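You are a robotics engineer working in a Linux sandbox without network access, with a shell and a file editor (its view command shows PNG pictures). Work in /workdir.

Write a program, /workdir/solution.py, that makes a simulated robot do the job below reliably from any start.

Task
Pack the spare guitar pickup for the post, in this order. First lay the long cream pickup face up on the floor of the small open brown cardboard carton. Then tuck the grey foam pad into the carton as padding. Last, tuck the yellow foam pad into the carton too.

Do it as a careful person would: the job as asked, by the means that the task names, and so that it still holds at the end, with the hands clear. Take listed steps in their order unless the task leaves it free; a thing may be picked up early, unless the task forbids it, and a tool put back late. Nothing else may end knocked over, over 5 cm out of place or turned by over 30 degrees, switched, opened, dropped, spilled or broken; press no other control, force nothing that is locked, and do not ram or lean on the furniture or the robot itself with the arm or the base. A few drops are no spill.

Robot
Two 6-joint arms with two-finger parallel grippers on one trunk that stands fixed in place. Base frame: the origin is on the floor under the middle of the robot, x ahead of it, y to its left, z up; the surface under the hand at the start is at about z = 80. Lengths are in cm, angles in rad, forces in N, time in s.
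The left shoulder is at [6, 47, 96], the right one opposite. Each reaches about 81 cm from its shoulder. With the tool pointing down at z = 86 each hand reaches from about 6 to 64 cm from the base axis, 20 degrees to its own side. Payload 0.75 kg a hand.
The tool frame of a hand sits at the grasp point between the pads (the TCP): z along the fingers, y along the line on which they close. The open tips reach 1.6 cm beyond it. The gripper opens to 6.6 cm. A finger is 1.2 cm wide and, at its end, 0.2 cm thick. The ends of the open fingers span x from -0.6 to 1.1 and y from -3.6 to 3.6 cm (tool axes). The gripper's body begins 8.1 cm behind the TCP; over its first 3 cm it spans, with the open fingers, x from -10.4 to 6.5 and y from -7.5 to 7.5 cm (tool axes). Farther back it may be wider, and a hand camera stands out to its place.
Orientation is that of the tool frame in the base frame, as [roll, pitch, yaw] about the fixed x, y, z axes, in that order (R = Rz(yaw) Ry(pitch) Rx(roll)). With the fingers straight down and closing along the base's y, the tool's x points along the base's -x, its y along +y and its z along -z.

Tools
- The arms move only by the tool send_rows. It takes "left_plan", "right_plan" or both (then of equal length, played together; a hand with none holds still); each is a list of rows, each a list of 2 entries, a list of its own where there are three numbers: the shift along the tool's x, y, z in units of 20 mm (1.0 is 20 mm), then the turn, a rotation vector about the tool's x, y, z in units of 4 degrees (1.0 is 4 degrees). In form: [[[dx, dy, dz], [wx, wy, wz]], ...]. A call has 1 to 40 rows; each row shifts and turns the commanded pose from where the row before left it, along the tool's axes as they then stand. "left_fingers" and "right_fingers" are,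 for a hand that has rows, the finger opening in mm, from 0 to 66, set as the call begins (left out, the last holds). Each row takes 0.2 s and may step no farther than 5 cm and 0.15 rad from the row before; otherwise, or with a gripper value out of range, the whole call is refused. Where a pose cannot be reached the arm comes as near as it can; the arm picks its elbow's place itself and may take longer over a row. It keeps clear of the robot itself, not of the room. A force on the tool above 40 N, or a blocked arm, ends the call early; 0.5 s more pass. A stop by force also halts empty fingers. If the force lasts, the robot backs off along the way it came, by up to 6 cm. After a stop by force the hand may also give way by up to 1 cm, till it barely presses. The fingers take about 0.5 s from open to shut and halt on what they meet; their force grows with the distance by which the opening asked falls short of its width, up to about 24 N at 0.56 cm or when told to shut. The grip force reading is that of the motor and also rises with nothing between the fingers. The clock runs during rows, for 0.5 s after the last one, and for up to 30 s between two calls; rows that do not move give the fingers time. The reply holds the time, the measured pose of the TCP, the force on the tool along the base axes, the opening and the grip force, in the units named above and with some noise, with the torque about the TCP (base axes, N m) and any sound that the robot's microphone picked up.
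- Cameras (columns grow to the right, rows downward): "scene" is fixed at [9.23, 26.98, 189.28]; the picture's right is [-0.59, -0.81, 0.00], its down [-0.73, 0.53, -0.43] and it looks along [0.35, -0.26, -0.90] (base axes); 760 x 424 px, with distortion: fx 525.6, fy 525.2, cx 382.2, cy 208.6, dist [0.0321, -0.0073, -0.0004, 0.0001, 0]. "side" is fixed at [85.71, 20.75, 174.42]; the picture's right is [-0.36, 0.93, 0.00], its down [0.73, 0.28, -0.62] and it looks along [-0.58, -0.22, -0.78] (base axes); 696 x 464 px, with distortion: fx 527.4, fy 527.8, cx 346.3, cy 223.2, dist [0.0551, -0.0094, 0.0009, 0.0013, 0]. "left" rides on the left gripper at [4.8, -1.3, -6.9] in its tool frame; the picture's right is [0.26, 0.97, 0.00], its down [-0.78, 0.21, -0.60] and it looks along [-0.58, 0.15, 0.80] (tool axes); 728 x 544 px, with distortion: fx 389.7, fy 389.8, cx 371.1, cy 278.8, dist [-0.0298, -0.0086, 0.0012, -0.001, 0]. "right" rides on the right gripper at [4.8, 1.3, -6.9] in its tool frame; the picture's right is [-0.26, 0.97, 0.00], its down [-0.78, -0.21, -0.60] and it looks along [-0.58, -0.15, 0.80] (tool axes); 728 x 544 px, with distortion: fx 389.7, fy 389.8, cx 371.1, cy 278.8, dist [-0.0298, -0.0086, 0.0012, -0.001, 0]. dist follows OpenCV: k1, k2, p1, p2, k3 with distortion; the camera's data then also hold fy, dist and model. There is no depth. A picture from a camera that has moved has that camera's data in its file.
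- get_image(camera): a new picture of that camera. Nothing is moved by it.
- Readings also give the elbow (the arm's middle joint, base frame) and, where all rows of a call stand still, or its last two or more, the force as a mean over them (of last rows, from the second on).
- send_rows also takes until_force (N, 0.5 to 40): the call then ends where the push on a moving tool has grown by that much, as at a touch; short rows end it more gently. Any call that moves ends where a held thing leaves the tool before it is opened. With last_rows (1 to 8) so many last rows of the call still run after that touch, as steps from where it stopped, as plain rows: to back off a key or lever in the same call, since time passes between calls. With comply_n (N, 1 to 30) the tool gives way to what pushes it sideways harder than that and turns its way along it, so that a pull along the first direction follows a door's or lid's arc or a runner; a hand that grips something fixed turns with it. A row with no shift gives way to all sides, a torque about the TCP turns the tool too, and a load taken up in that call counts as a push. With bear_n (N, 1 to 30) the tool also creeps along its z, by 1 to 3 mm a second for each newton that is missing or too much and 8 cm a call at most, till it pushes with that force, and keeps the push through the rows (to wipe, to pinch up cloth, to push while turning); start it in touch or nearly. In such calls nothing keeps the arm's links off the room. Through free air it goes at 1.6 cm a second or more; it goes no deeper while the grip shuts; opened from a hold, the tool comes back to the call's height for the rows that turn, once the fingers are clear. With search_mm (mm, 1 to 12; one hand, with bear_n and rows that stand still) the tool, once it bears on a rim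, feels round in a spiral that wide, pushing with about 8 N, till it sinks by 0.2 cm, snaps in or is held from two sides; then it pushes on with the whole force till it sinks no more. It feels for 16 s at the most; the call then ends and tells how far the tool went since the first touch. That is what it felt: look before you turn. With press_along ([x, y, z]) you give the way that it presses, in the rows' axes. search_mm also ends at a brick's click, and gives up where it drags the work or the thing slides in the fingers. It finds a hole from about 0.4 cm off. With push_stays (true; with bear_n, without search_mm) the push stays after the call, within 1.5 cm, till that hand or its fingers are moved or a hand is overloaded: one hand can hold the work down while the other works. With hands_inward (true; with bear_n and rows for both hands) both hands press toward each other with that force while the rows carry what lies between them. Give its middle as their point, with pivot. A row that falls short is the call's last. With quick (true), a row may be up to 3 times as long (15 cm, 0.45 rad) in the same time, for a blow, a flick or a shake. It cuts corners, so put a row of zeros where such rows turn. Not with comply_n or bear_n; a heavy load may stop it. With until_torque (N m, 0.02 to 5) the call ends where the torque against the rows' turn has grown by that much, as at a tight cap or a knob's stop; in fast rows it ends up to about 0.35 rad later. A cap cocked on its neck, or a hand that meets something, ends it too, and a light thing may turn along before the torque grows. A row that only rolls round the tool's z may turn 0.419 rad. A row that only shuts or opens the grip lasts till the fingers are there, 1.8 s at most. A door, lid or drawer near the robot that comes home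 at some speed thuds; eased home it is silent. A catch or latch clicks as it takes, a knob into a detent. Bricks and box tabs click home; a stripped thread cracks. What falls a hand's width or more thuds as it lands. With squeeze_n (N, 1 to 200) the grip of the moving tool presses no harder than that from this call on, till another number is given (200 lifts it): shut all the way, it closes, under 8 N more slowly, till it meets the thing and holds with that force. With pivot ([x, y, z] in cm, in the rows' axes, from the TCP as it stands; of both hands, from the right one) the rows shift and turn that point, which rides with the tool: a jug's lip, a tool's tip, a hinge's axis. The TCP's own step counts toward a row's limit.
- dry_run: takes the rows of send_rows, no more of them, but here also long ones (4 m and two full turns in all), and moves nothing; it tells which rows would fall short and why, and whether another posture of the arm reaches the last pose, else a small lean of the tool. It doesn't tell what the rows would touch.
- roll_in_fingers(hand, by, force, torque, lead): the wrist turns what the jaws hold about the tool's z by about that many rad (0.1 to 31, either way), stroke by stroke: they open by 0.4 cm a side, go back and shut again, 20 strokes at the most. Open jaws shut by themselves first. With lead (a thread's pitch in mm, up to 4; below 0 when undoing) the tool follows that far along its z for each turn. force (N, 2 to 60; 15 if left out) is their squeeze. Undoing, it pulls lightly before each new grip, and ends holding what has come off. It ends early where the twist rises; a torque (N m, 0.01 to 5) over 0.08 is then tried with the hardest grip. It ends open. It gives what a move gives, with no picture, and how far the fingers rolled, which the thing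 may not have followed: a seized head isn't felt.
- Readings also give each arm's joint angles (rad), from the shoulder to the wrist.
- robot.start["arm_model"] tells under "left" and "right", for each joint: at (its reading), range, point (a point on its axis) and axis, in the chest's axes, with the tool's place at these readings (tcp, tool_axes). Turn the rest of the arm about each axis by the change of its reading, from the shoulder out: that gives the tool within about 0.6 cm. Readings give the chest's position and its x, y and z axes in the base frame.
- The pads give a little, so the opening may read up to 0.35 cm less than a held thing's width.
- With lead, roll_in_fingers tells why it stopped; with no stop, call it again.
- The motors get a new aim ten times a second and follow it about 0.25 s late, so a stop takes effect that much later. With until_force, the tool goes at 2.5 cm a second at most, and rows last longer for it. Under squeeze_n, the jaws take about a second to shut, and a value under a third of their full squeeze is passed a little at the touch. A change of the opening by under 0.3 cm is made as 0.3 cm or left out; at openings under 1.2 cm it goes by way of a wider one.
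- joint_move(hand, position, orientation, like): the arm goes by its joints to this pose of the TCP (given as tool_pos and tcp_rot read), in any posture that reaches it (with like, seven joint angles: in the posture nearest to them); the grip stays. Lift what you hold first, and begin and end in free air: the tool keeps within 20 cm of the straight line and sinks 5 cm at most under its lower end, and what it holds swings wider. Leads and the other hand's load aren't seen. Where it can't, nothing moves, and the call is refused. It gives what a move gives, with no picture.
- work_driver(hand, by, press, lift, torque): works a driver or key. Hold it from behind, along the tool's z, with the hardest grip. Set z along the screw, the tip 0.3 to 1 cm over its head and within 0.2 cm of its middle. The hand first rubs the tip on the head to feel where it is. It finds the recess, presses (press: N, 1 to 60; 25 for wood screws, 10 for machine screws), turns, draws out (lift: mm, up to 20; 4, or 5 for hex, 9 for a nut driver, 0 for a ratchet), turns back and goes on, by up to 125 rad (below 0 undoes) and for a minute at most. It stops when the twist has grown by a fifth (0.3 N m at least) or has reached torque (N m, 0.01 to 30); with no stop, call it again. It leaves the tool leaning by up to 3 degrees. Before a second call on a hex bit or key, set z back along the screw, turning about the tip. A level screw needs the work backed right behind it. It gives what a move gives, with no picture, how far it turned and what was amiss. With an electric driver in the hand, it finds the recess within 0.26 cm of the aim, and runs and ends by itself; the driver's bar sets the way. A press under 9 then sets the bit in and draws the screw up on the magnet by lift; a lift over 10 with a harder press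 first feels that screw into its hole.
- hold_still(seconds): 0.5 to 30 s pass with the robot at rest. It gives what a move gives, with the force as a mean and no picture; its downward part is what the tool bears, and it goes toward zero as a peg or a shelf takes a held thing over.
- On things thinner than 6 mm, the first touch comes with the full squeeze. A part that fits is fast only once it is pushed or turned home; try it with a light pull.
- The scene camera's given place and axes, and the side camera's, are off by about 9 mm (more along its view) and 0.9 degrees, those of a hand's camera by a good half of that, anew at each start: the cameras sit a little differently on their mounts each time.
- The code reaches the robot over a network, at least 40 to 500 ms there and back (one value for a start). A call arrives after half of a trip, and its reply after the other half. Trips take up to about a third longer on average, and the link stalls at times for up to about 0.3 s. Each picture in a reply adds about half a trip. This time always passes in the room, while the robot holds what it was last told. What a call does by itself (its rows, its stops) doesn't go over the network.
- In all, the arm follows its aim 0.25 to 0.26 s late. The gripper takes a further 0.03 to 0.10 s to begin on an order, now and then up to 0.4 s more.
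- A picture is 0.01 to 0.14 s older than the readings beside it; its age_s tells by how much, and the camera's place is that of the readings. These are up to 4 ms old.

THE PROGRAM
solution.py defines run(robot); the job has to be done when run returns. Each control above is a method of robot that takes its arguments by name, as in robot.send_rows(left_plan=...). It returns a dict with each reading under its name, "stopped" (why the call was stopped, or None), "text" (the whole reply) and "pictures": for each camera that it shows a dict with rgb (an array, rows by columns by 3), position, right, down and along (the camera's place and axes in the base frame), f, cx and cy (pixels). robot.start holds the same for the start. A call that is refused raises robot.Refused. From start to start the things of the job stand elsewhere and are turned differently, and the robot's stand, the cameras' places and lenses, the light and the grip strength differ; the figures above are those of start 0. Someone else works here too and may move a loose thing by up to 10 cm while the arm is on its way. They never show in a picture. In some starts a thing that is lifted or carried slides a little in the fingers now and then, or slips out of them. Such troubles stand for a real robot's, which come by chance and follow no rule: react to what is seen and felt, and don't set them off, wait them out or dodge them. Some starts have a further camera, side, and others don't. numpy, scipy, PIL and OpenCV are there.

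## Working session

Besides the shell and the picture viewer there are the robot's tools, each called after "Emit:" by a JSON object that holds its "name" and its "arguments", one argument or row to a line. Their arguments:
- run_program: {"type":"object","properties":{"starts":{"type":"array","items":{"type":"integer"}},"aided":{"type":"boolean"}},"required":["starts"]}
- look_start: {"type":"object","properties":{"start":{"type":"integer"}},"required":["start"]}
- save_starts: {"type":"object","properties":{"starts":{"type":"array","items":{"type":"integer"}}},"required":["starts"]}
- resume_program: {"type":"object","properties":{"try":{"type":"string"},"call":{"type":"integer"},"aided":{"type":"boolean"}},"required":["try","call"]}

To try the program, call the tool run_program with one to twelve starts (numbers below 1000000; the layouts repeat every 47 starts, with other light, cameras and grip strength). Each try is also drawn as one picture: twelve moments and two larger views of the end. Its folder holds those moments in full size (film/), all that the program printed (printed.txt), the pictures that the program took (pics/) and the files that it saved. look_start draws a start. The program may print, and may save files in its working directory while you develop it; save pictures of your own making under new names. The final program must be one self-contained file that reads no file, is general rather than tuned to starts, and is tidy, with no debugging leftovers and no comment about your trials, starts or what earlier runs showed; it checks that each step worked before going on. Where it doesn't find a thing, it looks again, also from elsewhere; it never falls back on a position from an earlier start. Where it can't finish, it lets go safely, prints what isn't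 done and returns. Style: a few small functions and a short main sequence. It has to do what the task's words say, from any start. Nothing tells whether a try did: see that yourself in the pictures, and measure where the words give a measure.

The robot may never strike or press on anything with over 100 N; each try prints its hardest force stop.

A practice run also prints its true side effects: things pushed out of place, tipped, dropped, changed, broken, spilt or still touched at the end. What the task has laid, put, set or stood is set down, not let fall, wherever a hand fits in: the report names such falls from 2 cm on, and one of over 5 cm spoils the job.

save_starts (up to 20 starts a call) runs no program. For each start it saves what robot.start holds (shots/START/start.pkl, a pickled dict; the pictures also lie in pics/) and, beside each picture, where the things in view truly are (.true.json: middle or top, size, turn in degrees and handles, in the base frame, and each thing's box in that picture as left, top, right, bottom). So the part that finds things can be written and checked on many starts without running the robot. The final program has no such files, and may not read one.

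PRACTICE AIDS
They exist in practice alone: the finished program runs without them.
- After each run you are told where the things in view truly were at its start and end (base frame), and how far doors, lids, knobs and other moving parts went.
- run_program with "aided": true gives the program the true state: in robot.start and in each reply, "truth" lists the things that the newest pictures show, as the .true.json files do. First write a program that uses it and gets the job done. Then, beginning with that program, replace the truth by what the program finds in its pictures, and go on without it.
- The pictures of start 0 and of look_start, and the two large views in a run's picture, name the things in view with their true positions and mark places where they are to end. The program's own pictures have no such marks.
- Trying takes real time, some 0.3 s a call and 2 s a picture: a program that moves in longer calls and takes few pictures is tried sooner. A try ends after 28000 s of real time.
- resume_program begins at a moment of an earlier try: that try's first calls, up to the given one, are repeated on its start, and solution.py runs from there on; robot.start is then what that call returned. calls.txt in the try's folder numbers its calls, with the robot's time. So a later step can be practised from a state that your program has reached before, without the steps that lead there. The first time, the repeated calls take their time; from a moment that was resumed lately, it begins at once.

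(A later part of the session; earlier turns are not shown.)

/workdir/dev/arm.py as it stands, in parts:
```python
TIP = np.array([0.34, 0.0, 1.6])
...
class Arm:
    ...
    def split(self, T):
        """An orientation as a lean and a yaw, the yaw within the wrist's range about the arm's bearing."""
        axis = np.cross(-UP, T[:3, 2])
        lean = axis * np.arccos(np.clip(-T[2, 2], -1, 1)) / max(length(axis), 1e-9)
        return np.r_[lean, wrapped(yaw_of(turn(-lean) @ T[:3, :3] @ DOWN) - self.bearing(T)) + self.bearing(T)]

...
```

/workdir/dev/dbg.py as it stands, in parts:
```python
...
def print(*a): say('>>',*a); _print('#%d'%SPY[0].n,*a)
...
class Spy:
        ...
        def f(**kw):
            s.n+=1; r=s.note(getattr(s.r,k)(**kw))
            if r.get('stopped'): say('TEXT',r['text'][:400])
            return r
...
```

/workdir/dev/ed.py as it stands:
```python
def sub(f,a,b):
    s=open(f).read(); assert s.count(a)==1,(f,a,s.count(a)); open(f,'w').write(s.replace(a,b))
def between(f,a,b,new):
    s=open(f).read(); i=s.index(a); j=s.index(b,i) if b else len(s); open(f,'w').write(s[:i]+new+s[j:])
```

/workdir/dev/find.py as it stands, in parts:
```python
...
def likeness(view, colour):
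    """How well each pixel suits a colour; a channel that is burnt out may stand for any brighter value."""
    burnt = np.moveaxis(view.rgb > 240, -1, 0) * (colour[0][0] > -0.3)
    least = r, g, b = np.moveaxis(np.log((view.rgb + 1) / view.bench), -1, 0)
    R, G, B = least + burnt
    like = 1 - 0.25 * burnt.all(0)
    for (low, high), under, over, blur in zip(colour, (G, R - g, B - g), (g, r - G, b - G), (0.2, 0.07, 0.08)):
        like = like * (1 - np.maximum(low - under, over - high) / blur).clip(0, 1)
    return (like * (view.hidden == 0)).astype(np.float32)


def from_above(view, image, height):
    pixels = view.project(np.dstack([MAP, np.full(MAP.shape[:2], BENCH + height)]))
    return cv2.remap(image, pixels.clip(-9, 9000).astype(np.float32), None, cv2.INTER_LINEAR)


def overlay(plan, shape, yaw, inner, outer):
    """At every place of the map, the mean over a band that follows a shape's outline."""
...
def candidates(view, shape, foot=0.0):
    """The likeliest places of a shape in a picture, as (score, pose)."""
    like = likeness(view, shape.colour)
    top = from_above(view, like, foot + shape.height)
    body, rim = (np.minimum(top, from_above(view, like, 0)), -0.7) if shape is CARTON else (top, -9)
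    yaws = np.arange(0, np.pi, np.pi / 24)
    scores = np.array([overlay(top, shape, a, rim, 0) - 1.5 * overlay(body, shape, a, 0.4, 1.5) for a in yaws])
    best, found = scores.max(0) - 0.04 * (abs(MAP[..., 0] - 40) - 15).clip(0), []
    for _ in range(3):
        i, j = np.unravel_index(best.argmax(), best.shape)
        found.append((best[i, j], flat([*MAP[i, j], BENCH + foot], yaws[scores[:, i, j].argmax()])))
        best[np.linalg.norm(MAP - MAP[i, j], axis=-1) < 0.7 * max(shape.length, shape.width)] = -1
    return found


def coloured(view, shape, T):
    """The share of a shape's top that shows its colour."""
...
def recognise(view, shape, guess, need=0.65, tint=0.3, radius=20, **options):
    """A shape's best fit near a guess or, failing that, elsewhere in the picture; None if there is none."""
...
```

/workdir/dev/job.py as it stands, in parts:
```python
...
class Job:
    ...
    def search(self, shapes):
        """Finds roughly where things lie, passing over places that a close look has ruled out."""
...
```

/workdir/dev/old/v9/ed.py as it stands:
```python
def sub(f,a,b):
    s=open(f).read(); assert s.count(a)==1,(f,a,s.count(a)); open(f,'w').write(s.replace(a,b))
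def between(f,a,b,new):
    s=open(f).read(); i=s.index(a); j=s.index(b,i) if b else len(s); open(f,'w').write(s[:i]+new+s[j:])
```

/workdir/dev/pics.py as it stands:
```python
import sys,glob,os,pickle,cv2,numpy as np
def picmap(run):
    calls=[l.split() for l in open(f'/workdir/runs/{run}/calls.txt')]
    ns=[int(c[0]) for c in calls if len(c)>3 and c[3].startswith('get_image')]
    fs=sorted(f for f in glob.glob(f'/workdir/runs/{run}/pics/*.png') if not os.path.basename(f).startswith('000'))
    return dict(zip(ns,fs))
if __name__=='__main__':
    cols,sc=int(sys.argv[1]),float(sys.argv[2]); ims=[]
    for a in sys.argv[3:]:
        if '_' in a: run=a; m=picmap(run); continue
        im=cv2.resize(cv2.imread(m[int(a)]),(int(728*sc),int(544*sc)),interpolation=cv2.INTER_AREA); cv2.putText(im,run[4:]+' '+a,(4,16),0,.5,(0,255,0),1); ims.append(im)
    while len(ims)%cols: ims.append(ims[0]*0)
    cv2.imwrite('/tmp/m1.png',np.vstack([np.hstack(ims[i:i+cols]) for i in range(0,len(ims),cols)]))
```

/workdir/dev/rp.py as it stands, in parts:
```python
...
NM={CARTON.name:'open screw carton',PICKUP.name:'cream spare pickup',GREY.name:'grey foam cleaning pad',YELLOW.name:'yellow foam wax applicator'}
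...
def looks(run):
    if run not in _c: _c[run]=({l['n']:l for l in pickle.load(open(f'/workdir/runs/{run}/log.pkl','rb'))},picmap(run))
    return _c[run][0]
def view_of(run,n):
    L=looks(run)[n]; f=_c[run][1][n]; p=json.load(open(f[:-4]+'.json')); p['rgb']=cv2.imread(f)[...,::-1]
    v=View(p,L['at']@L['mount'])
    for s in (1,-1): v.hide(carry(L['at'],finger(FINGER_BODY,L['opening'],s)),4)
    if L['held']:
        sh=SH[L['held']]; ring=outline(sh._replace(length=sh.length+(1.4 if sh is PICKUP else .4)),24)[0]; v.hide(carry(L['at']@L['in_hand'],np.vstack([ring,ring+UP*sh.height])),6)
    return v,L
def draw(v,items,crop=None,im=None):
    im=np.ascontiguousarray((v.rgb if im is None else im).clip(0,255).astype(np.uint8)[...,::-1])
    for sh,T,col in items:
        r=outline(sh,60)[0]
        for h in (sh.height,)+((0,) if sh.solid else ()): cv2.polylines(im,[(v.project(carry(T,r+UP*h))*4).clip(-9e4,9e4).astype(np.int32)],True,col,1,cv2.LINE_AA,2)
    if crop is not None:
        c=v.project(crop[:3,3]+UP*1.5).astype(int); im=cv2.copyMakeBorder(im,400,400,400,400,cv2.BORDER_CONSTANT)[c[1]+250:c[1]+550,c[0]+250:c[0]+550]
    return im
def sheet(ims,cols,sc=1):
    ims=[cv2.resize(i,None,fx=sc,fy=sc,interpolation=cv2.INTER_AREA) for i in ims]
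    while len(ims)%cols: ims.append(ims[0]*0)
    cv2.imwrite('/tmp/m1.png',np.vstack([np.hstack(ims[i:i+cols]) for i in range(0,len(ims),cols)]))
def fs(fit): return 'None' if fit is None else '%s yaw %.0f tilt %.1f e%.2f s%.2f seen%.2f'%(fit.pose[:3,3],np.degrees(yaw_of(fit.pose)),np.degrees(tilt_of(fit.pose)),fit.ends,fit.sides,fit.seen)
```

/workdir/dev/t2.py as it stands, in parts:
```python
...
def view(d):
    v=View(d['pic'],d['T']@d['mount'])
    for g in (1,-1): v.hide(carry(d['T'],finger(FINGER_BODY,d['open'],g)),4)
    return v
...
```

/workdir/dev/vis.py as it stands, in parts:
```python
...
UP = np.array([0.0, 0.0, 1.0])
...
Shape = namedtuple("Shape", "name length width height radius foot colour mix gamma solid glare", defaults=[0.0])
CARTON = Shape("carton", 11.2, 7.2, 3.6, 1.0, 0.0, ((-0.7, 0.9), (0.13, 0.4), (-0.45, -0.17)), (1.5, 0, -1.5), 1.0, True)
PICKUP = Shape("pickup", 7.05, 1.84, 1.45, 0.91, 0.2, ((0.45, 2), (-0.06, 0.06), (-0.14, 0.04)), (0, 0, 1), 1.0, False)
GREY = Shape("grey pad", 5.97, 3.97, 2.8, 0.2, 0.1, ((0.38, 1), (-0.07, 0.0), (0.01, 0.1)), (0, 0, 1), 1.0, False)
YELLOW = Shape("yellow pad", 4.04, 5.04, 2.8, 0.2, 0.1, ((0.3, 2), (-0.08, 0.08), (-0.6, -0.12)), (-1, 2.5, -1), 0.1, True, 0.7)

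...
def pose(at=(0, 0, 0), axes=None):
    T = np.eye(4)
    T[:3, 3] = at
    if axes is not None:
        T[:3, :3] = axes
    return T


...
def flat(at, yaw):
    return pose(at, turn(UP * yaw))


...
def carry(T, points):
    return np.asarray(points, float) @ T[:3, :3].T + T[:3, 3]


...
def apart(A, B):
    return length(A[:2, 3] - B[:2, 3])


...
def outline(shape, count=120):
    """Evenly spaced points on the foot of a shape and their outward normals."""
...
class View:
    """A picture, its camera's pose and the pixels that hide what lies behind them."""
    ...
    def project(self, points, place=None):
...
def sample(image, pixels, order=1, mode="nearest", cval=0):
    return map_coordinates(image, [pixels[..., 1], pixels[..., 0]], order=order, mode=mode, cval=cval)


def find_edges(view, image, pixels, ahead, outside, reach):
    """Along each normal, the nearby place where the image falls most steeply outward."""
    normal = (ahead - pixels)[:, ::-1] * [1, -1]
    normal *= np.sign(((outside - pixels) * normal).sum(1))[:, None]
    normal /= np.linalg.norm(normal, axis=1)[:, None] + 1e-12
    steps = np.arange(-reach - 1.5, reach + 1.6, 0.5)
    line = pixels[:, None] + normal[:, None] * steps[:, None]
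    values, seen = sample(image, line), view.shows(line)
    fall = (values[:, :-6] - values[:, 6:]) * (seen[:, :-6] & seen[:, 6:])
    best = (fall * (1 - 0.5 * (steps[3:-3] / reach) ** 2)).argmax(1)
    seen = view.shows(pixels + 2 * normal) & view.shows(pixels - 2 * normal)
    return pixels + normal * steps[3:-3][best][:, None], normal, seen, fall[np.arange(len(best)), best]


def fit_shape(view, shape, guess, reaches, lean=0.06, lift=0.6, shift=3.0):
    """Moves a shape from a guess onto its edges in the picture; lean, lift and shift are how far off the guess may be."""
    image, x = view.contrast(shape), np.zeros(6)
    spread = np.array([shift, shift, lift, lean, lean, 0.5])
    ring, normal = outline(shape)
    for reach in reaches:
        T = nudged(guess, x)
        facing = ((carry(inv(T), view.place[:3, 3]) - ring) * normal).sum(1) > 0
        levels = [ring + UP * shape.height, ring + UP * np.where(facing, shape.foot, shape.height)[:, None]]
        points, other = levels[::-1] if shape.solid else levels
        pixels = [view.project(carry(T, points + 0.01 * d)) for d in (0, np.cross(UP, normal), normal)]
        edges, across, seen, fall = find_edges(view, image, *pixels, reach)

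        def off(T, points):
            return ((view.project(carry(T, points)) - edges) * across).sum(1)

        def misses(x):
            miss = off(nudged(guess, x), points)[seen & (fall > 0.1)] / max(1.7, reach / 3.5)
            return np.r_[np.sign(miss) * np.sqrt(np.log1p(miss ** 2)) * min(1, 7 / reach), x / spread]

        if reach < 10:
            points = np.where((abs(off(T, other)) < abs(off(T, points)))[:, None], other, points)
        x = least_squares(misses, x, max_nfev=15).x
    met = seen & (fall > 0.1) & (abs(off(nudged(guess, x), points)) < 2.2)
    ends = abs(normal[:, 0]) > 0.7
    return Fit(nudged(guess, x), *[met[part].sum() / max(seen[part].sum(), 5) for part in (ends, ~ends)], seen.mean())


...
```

View /tmp/m1.png

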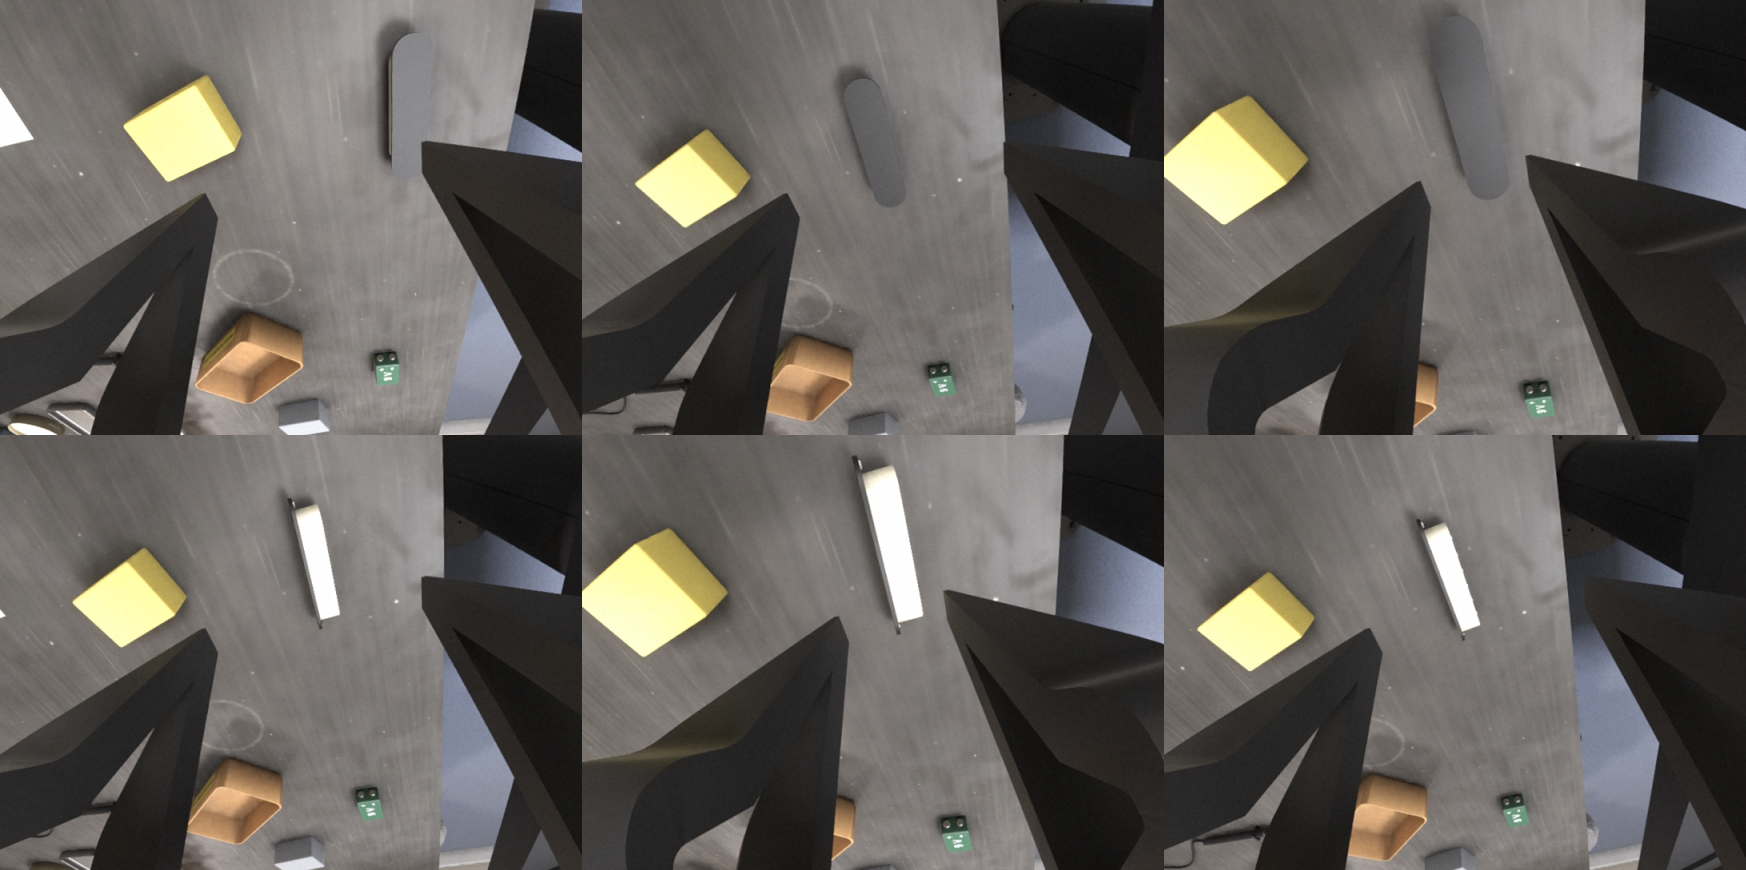

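```bash
cd /workdir/dev; cat > holds.py <<'E'
import sys,glob,re,numpy as np
for d in sorted(g for p in sys.argv[1:] for g in glob.glob(f'/workdir/runs/{p}_*')):
    first=None; out=[]
    for l in open(d+'/log.txt'):
        if '== pick_up' in l: first=None
        m=re.search(r'#(\d+).*hold (\w+).*?\[(.*?)\] \[(.*?)\] e(\S+) s(\S+).*true \[(.*?)\] ?(\S*)',l)
        if not m: continue
        t=np.array(m[7].split(),float); f=np.array(m[3].split(),float)
        if first is None: first,f0=t,f
        if abs(t-first).max()>.42 or (m[2]=='pickup' and int(m[8])>7): out.append(f'{m[1]} {m[2]} true{(t-first).round(1)} tilt{m[8]} fit{(f-f0).round(1)} [{m[4]}] e{m[5]} s{m[6]}')
    if out: print(d.split('/')[-1],*out,sep='\n   ')
E
python3 holds.py 008 009 010 011
```

```text
008_start16
   45 pickup true[0.3 0.2 0.2] tilt15 fit[ 0.2 -0.2 -0.5] [ 0.  2. -1.] e1.00 s1.00
   49 pickup true[0.3 0.2 0.3] tilt16 fit[ 0.2 -0.2 -0.5] [ 0.  2. -1.] e1.00 s1.00
010_start0
   34 pickup true[1.2 0.8 0. ] tilt0 fit[-0.2 -0.1  0.4] [-13.   4.  -1.] e0.85 s1.00
   36 pickup true[1.2 0.8 0. ] tilt0 fit[-0.2 -0.   0.4] [-12.   4.  -1.] e0.77 s1.00
   70 grey true[-0.7  0.4  0.3] tilt fit[-0.2  0.2  0.1] [1. 2. 1.] e0.91 s0.51
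   72 grey true[-0.7  0.5  0.3] tilt fit[-0.1  0.2  0. ] [ 4. -2.  3.] e0.86 s0.57
   97 yellow true[0.5 0.2 0.1] tilt fit[-0.  -0.1 -0.3] [-2. -0. -1.] e0.90 s0.95
   99 yellow true[0.6 0.2 0.1] tilt fit[-0.1 -0.  -0.2] [-2.  0. -1.] e0.85 s0.47
010_start16
   27 pickup true[0.3 0.2 0.3] tilt17 fit[ 0.  -0.1 -0.3] [ 2.  3. -1.] e1.00 s0.93
   29 pickup true[0.3 0.2 0.2] tilt15 fit[ 0.2 -0.2 -0.4] [ 0.  2. -0.] e1.00 s1.00
010_start2
   23 pickup true[-0.5 -0.1  0.1] tilt1 fit[ 0. -0. -0.] [-1. -1. -0.] e0.95 s1.00
   25 pickup true[-0.5 -0.1  0.1] tilt1 fit[ 0. -0. -0.] [-1. -1. -0.] e0.95 s1.00
011_start16
   21 pickup true[0.5 0.1 0.3] tilt16 fit[ 0.  -0.1 -0.5] [ 2.  5. -1.] e1.00 s0.93
   23 pickup true[0.5 0.2 0.3] tilt15 fit[ 0.3 -0.2 -0.7] [-0.  3. -0.] e1.00 s1.00
011_start3
   23 pickup true[0.9 0.1 0.3] tilt1 fit[-0.3 -0.1 -0.1] [-6. -0. -0.] e0.82 s0.96
   25 pickup true[0.9 0.  0.3] tilt1 fit[-0.3 -0.1 -0.1] [-7. -1. -0.] e0.73 s0.94
   79 grey true[ 0.9 -0.   0.3] tilt fit[-0.3  0.2  0.2] [ 7.  2. -1.] e0.96 s0.81
   81 grey true[ 0.9 -0.1  0.3] tilt fit[-0.3  0.1  0.1] [ 7.  2. -1.] e0.96 s0.75
```

```bash
cd /workdir/dev; python3 - <<'E'
from ed import *
sub('pics.py',"    return dict(zip(ns,fs))","""    if os.path.exists(f'/workdir/runs/{run}/log.pkl') and not os.path.exists(f'/workdir/runs/{run}/pics/001_scene.png') and int(os.path.basename(fs[0])[:3])>9:
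        return dict(zip([l['n'] for l in pickle.load(open(f'/workdir/runs/{run}/log.pkl','rb'))],[f for f in fs if 'right' in f or 'left' in f]))
    return dict(zip(ns,fs))""")
sub('vis.py',"""YELLOW = Shape(""","""ON_SIDE = PICKUP._replace(name="pickup on its side", width=1.3, height=2.0, radius=0.1, foot=0.6)
FACE_DOWN = Shape("pickup on its face", 8.4, 2.1, 1.5, 1.04, 1.3, None, (1, 1, 1), 1.0, False)
YELLOW = Shape(""")
sub('vis.py',"def find_edges(view, image, pixels, ahead, outside, reach):\n    \"\"\"Along each normal, the nearby place where the image falls most steeply outward.\"\"\"","def find_edges(view, image, pixels, ahead, outside, reach, either=False):\n    \"\"\"Along each normal, the nearby place where the image falls most steeply outward, or in either direction.\"\"\"")
sub('vis.py',"    best = (fall * (1","    fall = abs(fall).clip(0, 0.3) if either else fall\n    best = (fall * (1")
sub('vis.py',"find_edges(view, image, *pixels, reach)\n\n        def off","find_edges(view, image, *pixels, reach, shape.colour is None)\n\n        def off")
sub('find.py','''    """How well each pixel suits a colour; a channel that is burnt out may stand for any brighter value."""
''','''    """How well each pixel suits a colour, or with none how even it is; a burnt-out channel may stand for any brighter value."""
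    if colour is None:
        soft = cv2.GaussianBlur(np.log(view.rgb.mean(2) + 20), (0, 0), 1.0)
        steep = cv2.dilate(np.hypot(*np.gradient(soft)), np.ones((5, 5)))
        return ((1.5 - steep / 0.01).clip(0, 1) + view.hidden).clip(0, 1).astype(np.float32)
''')
sub('find.py','''    body, rim = (np.minimum(top, from_above(view, like, 0)), -0.7) if shape is CARTON else (top, -9)
''','''    body = np.minimum(top, from_above(view, like, 0)) if shape is CARTON else top
    inside, around = {CARTON: ((-0.7, 0), (0.4, 1.5)), FACE_DOWN: ((-9, -0.5), (-0.12, 0.12))}.get(shape, ((-9, 0), (0.4, 1.5)))
''')
sub('find.py',"overlay(top, shape, a, rim, 0) - 1.5 * overlay(body, shape, a, 0.4, 1.5)","overlay(top, shape, a, *inside) - 1.5 * overlay(body, shape, a, *around)")
E
cat > t11.py <<'E'
from rp import *
run=os.path.basename(glob.glob('/workdir/runs/012*')[0]); ims=[]
for n,L in looks(run).items():
    t=L['truth'][NM['pickup']]
    if t['foot_top_z'][0]>80.05 or L['opening']<2.5: continue
    v,_=view_of(run,n); T=flat([*t['centre'][:2],80],np.radians(t['yaw'])); print(n,'tilt',t['tilt'],T[:2,3],'tipz %.1f'%carry(L['at'],TIP)[2]); it=[]
    for sh,col in ((PICKUP,(0,255,0)),(ON_SIDE,(0,0,255)),(FACE_DOWN,(255,0,0))):
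        c=candidates(v,sh); f=recognise(v,sh,T@pose([.4,.3,0]),need=.3,lean=.015,lift=.3)
        print('   ',sh.name[6:].ljust(12),' '.join('%.2f@%.1f'%(s,apart(X,T)) for s,X in c),fs(f),f and 'col%.2f'%coloured(v,sh,f.pose))
        if f: it.append((sh,f.pose,col))
    ims.append(draw(v,it))
    if n in(31,54): cv2.imwrite(f'/tmp/like{n}.png',likeness(v,None)*255)
sheet(ims,4,.55)
E
python3 t11.py
```

```text
30 tilt 180 [ 34.9 -10.2] tipz 91.2
                 0.45@51.5 0.42@45.8 0.14@23.2 None None
     on its side 0.44@50.0 0.41@44.0 0.20@22.8 None None
     on its face 0.57@5.1 0.49@46.6 0.39@34.5 [ 29.97 -11.84  79.94] yaw -91 tilt 0.2 e0.91 s0.76 seen0.82 col0.78
33 tilt 180 [ 34.9 -10.2] tipz 87.0
                 0.19@5.4 0.15@37.8 0.10@42.8 None None
     on its side 0.19@5.2 0.17@35.5 0.14@40.6 None None
     on its face 0.43@35.0 0.40@5.6 0.38@12.0 [ 34.84 -10.18  80.17] yaw -91 tilt 0.1 e0.82 s0.81 seen1.00 col0.75
36 tilt 180 [ 34.9 -10.2] tipz 81.4
                 0.53@11.3 0.49@16.9 0.26@19.9 None None
     on its side 0.47@10.0 0.40@15.4 0.27@18.3 None None
     on its face 0.40@0.2 0.39@14.6 0.36@16.7 [ 34.77 -10.13  80.11] yaw -91 tilt 0.2 e1.00 s1.00 seen1.00 col0.58
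48 tilt 180 [ 35.8 -10.3] tipz 82.7
                 0.36@23.9 0.17@43.0 0.11@48.1 None None
     on its side 0.31@23.1 0.18@41.6 0.15@36.7 None None
     on its face 0.46@41.5 0.36@5.4 0.27@55.1 [ 35.9  -10.29  80.1 ] yaw -91 tilt 0.4 e1.00 s1.00 seen0.80 col0.40
50 tilt 180 [ 36.  -10.3] tipz 84.0
                 0.34@26.1 0.15@49.2 0.12@54.2 None None
     on its side 0.29@24.4 0.18@49.5 0.13@44.6 None None
     on its face 0.88@0.1 0.65@49.2 0.39@8.6 [ 36.07 -10.34  80.09] yaw -91 tilt 0.5 e1.00 s1.00 seen1.00 col0.76
53 tilt 180 [ 36.  -10.3] tipz 91.0
                 0.48@50.4 0.20@41.0 0.08@6.8 None None
     on its side 0.49@48.6 0.25@39.3 0.09@6.9 None None
     on its face 0.64@0.1 0.39@35.7 0.37@7.0 [ 35.95 -10.34  80.13] yaw -91 tilt 0.2 e1.00 s0.90 seen1.00 col0.65
56 tilt 180 [ 36.  -10.3] tipz 87.1
                 0.18@15.0 0.14@6.3 0.04@38.9 None None
     on its side 0.19@15.1 0.14@6.0 0.07@13.8 None None
     on its face 0.44@34.5 0.40@0.1 0.39@6.4 [ 35.92 -10.34  80.12] yaw -91 tilt 0.2 e0.82 s0.81 seen1.00 col0.77
59 tilt 180 [ 36.  -10.3] tipz 80.7
                 0.49@10.4 0.41@22.8 0.20@18.7 None None
     on its side 0.47@8.8 0.43@20.7 0.19@15.6 None None
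     on its face 0.37@13.5 0.37@13.9 0.31@24.4 [ 35.89 -10.33  80.1 ] yaw -92 tilt 0.2 e1.00 s0.99 seen1.00 col0.44
71 tilt 97 [ 36.  -10.3] tipz 81.9
                 0.56@0.5 0.23@38.8 0.23@22.9 [ 35.69 -10.17  79.94] yaw -92 tilt 0.1 e0.64 s0.48 seen1.00 col0.46
     on its side 0.66@0.5 0.27@21.0 0.23@36.1 [35.15 -9.88 79.  ] yaw -93 tilt 3.4 e0.85 s0.97 seen1.00 col0.85
     on its face 0.54@38.7 0.39@5.0 0.34@4.4 [ 36.44 -10.51  80.33] yaw -87 tilt 1.2 e0.55 s0.53 seen0.97 col0.32
73 tilt 97 [ 36.  -10.3] tipz 84.3
                 0.51@0.5 0.31@28.2 0.09@5.1 [ 35.57 -10.07  79.73] yaw -92 tilt 0.3 e0.73 s0.50 seen1.00 col0.42
     on its side 0.56@0.2 0.27@24.7 0.11@5.2 [34.92 -9.75 78.68] yaw -92 tilt 2.7 e0.90 s0.99 seen1.00 col0.75
     on its face 0.60@67.9 0.41@61.5 0.36@4.3 [ 34.04 -13.92  80.13] yaw -28 tilt 0.1 e0.57 s0.34 seen0.68 col0.55
76 tilt 97 [ 36.  -10.3] tipz 91.4
                 0.63@0.3 0.55@52.0 0.50@45.7 [35.95 -9.91 79.14] yaw -91 tilt 1.3 e0.68 s0.82 seen1.00 col0.63
     on its side 0.71@0.5 0.62@50.4 0.45@43.8 [ 35.82 -10.41  79.7 ] yaw -92 tilt 0.9 e1.00 s1.00 seen1.00 col0.75
     on its face 0.50@46.6 0.48@0.4 0.37@41.3 [ 36.28 -10.34  79.39] yaw -92 tilt 0.7 e1.00 s0.99 seen1.00 col0.43
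79 tilt 97 [ 36.  -10.3] tipz 87.2
                 0.62@0.3 0.29@15.0 0.11@4.9 [ 35.98 -10.11  78.35] yaw -92 tilt 0.5 e0.50 s0.97 seen1.00 col0.61
     on its side 0.72@0.5 0.28@15.1 0.16@4.6 [ 35.75 -10.34  79.5 ] yaw -92 tilt 1.9 e1.00 s1.00 seen1.00 col0.75
     on its face 0.50@0.3 0.42@6.4 0.40@34.7 [ 36.23 -10.34  79.17] yaw -92 tilt 0.3 e0.95 s0.97 seen1.00 col0.48
82 tilt 97 [ 36.  -10.3] tipz 80.1
                 0.74@0.3 0.40@5.6 0.14@11.9 [ 36.02 -10.37  80.16] yaw -92 tilt 0.7 e0.59 s0.47 seen1.00 col0.68
     on its side 0.82@0.5 0.37@5.4 0.14@11.2 [ 35.79 -10.52  79.89] yaw -92 tilt 2.2 e0.75 s0.99 seen1.00 col0.93
     on its face 0.35@20.2 0.31@11.0 0.31@15.6 [ 47.33 -10.53  80.1 ] yaw -156 tilt 0.2 e1.00 s0.94 seen0.38 col0.69
94 tilt 97 [ 35.4 -10.2] tipz 81.9
                 0.50@0.7 0.32@20.6 0.19@40.0 [34.94 -9.94 79.85] yaw -88 tilt 0.3 e0.59 s0.50 seen1.00 col0.41
     on its side 0.56@0.8 0.32@18.1 0.24@41.5 [34.39 -9.8  79.01] yaw -90 tilt 4.7 e0.85 s0.97 seen1.00 col0.78
     on its face 0.74@41.0 0.73@32.5 0.66@24.2 [ 35.82 -10.61  80.33] yaw -89 tilt 0.2 e0.45 s0.48 seen1.00 col0.42
96 tilt 97 [ 35.4 -10.2] tipz 84.1
                 0.51@0.4 0.41@24.6 0.08@5.3 [34.93 -9.87 79.75] yaw -88 tilt 0.3 e0.64 s0.50 seen1.00 col0.41
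     on its side 0.55@0.6 0.35@22.1 0.12@4.5 [34.39 -9.76 78.9 ] yaw -89 tilt 3.7 e0.75 s0.96 seen1.00 col0.79
     on its face 0.70@54.9 0.67@48.6 0.48@42.2 [ 35.78 -10.42  80.22] yaw -88 tilt 0.3 e0.55 s0.48 seen1.00 col0.41
99 tilt 97 [ 35.4 -10.2] tipz 91.6
                 0.65@0.2 0.54@52.2 0.16@41.6 [35.48 -9.85 79.17] yaw -88 tilt 1.1 e0.68 s0.98 seen1.00 col0.62
     on its side 0.71@0.3 0.64@50.5 0.21@39.8 [ 35.33 -10.39  79.75] yaw -88 tilt 0.9 e1.00 s1.00 seen1.00 col0.75
     on its face 0.51@0.3 0.40@6.1 0.37@34.6 [ 29.56 -12.08  80.13] yaw -90 tilt 0.2 e0.50 s0.76 seen1.00 col0.66
```

View /tmp/m1.png

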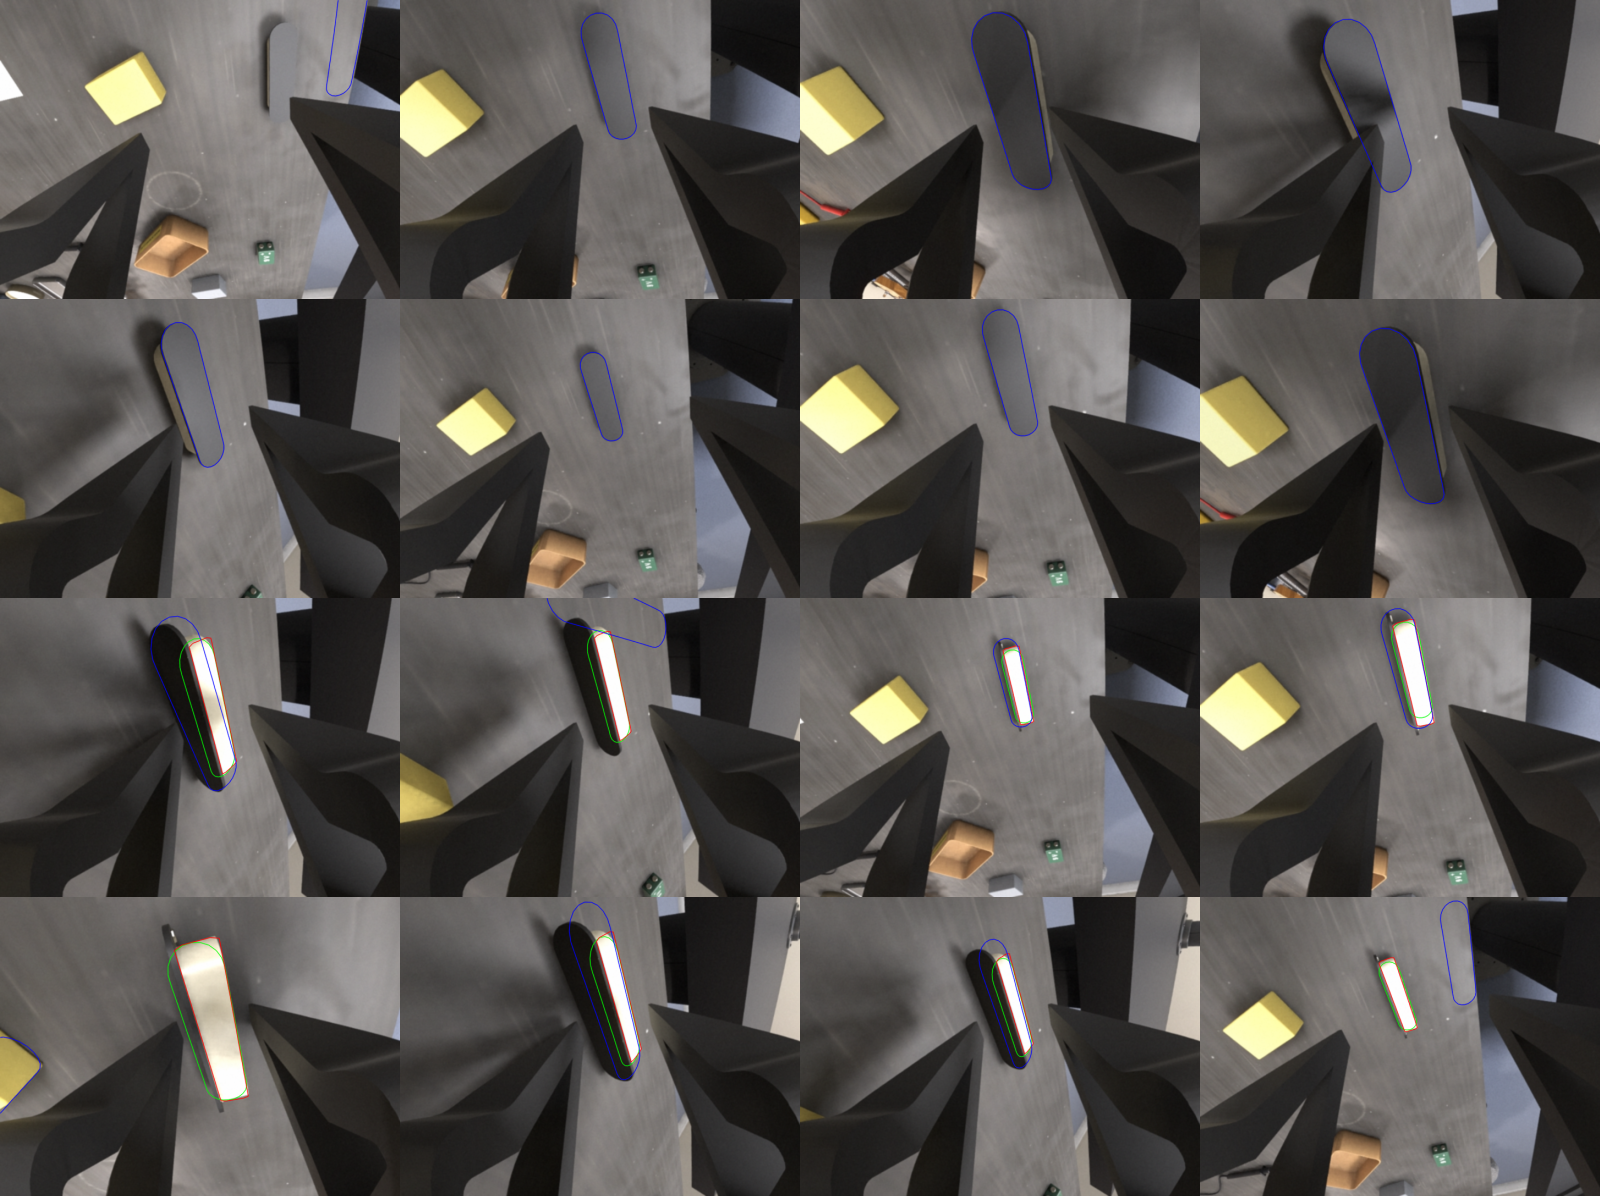

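```bash
ls /tmp/like*; cd /workdir/dev; python3 - <<'E'
from rp import *
run=os.path.basename(glob.glob('/workdir/runs/012*')[0]); ims=[]
for n in (30,33,53):
    v,L=view_of(run,n); ims.append((likeness(v,None)*255).astype(np.uint8))
cv2.imwrite('/tmp/m2.png',cv2.resize(np.hstack(ims),None,fx=.7,fy=.7))
E
```

```text
ls: cannot access '/tmp/like*': No such file or directory
```

View /tmp/m2.png

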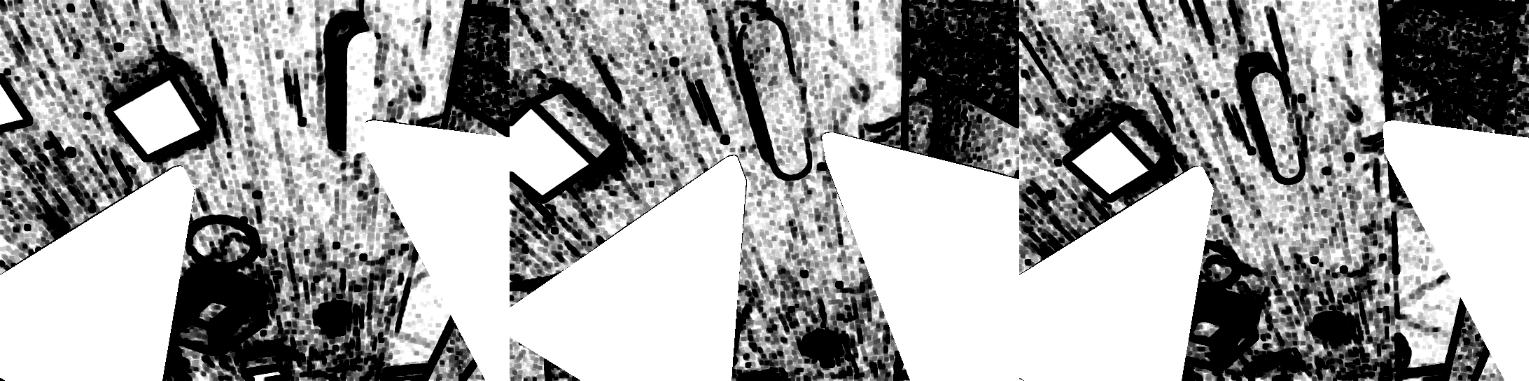

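```bash
cd /workdir/dev; python3 - <<'E'
from rp import *
run=os.path.basename(glob.glob('/workdir/runs/012*')[0]); ims=[]
def chroma(v,s):
    l=np.log((cv2.GaussianBlur(v.rgb,(0,0),s)+1)/v.bench); return np.dstack([128+1200*(l[...,2]-l[...,0])]*3).clip(0,255).astype(np.uint8),l
for n in (30,33,36,50,53):
    v,L=view_of(run,n); c,l=chroma(v,2); ims.append(c)
    t=L['truth'][NM['pickup']]; T=flat([*t['centre'][:2],80],np.radians(t['yaw'])); p=v.project(carry(T,outline(FACE_DOWN,8)[0]*.5+UP*1.5)); q=v.project(carry(T,outline(FACE_DOWN._replace(width=6,length=12),8)[0]))
    f=lambda p: np.array([sample(l[...,1],p),sample(l[...,0]-l[...,1],p),sample(l[...,2]-l[...,1],p)])
    print(n,v.bench); print(np.hstack([f(p),np.full((3,1),9),f(q)]).round(3).__repr__().replace('\n      ','\n'))
f=glob.glob(f'/workdir/runs/{run}/pics/041_scene.png')[0]; p=json.load(open(f[:-4]+'.json')); p['rgb']=cv2.imread(f)[...,::-1]; v=View(p); ims.append(cv2.resize(chroma(v,1.2)[0],(728,544)))
sheet(ims,3,.7)
E
```

```text
30 [137.07 133.28 130.87]
array([[ 0.04,  0.04,  0.04,  0.04,  0.05,  0.06,  0.05,  0.04,  9.  ,  0.18,  0.05,  0.06,  0.  , -1.08,  0.14,  0.12,  0.17],
 [-0.02, -0.02, -0.02, -0.02, -0.02, -0.02, -0.02, -0.02,  9.  , -0.  ,  0.  ,  0.01,  0.01,  0.07, -0.01,  0.  , -0.  ],
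 [ 0.04,  0.05,  0.04,  0.04,  0.04,  0.04,  0.04,  0.04,  9.  ,  0.01,  0.  , -0.  ,  0.  , -0.09,  0.01,  0.01,  0.01]])
33 [113.48 109.33 106.66]
array([[-0.22, -0.12, -0.12, -0.12, -0.06, -0.03, -0.04, -0.1 ,  9.  , -0.08,  0.04,  0.01, -0.01, -0.89,  0.2 ,  0.19, -0.07],
 [-0.02, -0.03, -0.03, -0.03, -0.03, -0.03, -0.02, -0.03,  9.  ,  0.01, -0.  ,  0.  , -0.  ,  0.03, -0.01, -0.01, -0.01],
 [ 0.04,  0.04,  0.04,  0.04,  0.05,  0.05,  0.05,  0.04,  9.  ,  0.  ,  0.01, -0.01,  0.01, -0.09,  0.02,  0.01, -0.  ]])
36 [102.18  98.2   94.33]
array([[-0.73, -0.63, -0.51, -0.46, -0.45, -0.46, -0.53, -0.71,  9.  , -0.07, -0.04, -0.11, -0.56, -0.72, -0.57, -0.05, -0.11],
 [-0.01, -0.01, -0.02, -0.01, -0.02, -0.01, -0.02, -0.01,  9.  ,  0.01,  0.  ,  0.01, -0.  ,  0.02,  0.  , -0.  ,  0.  ],
 [ 0.04,  0.04,  0.03,  0.02,  0.03,  0.04,  0.04,  0.04,  9.  ,  0.  ,  0.01, -0.  ,  0.03, -0.03,  0.  ,  0.02,  0.02]])
50 [115.29 112.4  112.16]
array([[ 0.02,  0.09,  0.1 ,  0.07,  0.06,  0.06,  0.03, -0.01,  9.  , -0.04,  0.09, -1.35,  0.21,  0.16,  0.12,  0.01, -0.09],
 [-0.01, -0.02, -0.02, -0.02, -0.02, -0.02, -0.02, -0.01,  9.  , -0.  ,  0.01,  0.  ,  0.01,  0.01,  0.01,  0.01, -0.  ],
 [ 0.02,  0.02,  0.03,  0.03,  0.02,  0.03,  0.03,  0.02,  9.  , -0.01,  0.  , -0.04, -0.01, -0.01, -0.01, -0.  , -0.02]])
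53 [119.07 114.99 112.47]
array([[-0.17, -0.19, -0.19, -0.21, -0.16, -0.14, -0.13, -0.13,  9.  ,  0.03,  0.05,  0.07,  0.02,  0.04,  0.12,  0.14,  0.07],
 [-0.02, -0.02, -0.02, -0.02, -0.02, -0.02, -0.02, -0.03,  9.  , -0.  ,  0.  ,  0.01,  0.  , -0.  , -0.01, -0.  , -0.01],
 [ 0.04,  0.04,  0.04,  0.04,  0.04,  0.04,  0.04,  0.04,  9.  , -0.  ,  0.01, -0.01, -0.  ,  0.01,  0.01,  0.02,  0.  ]])
```

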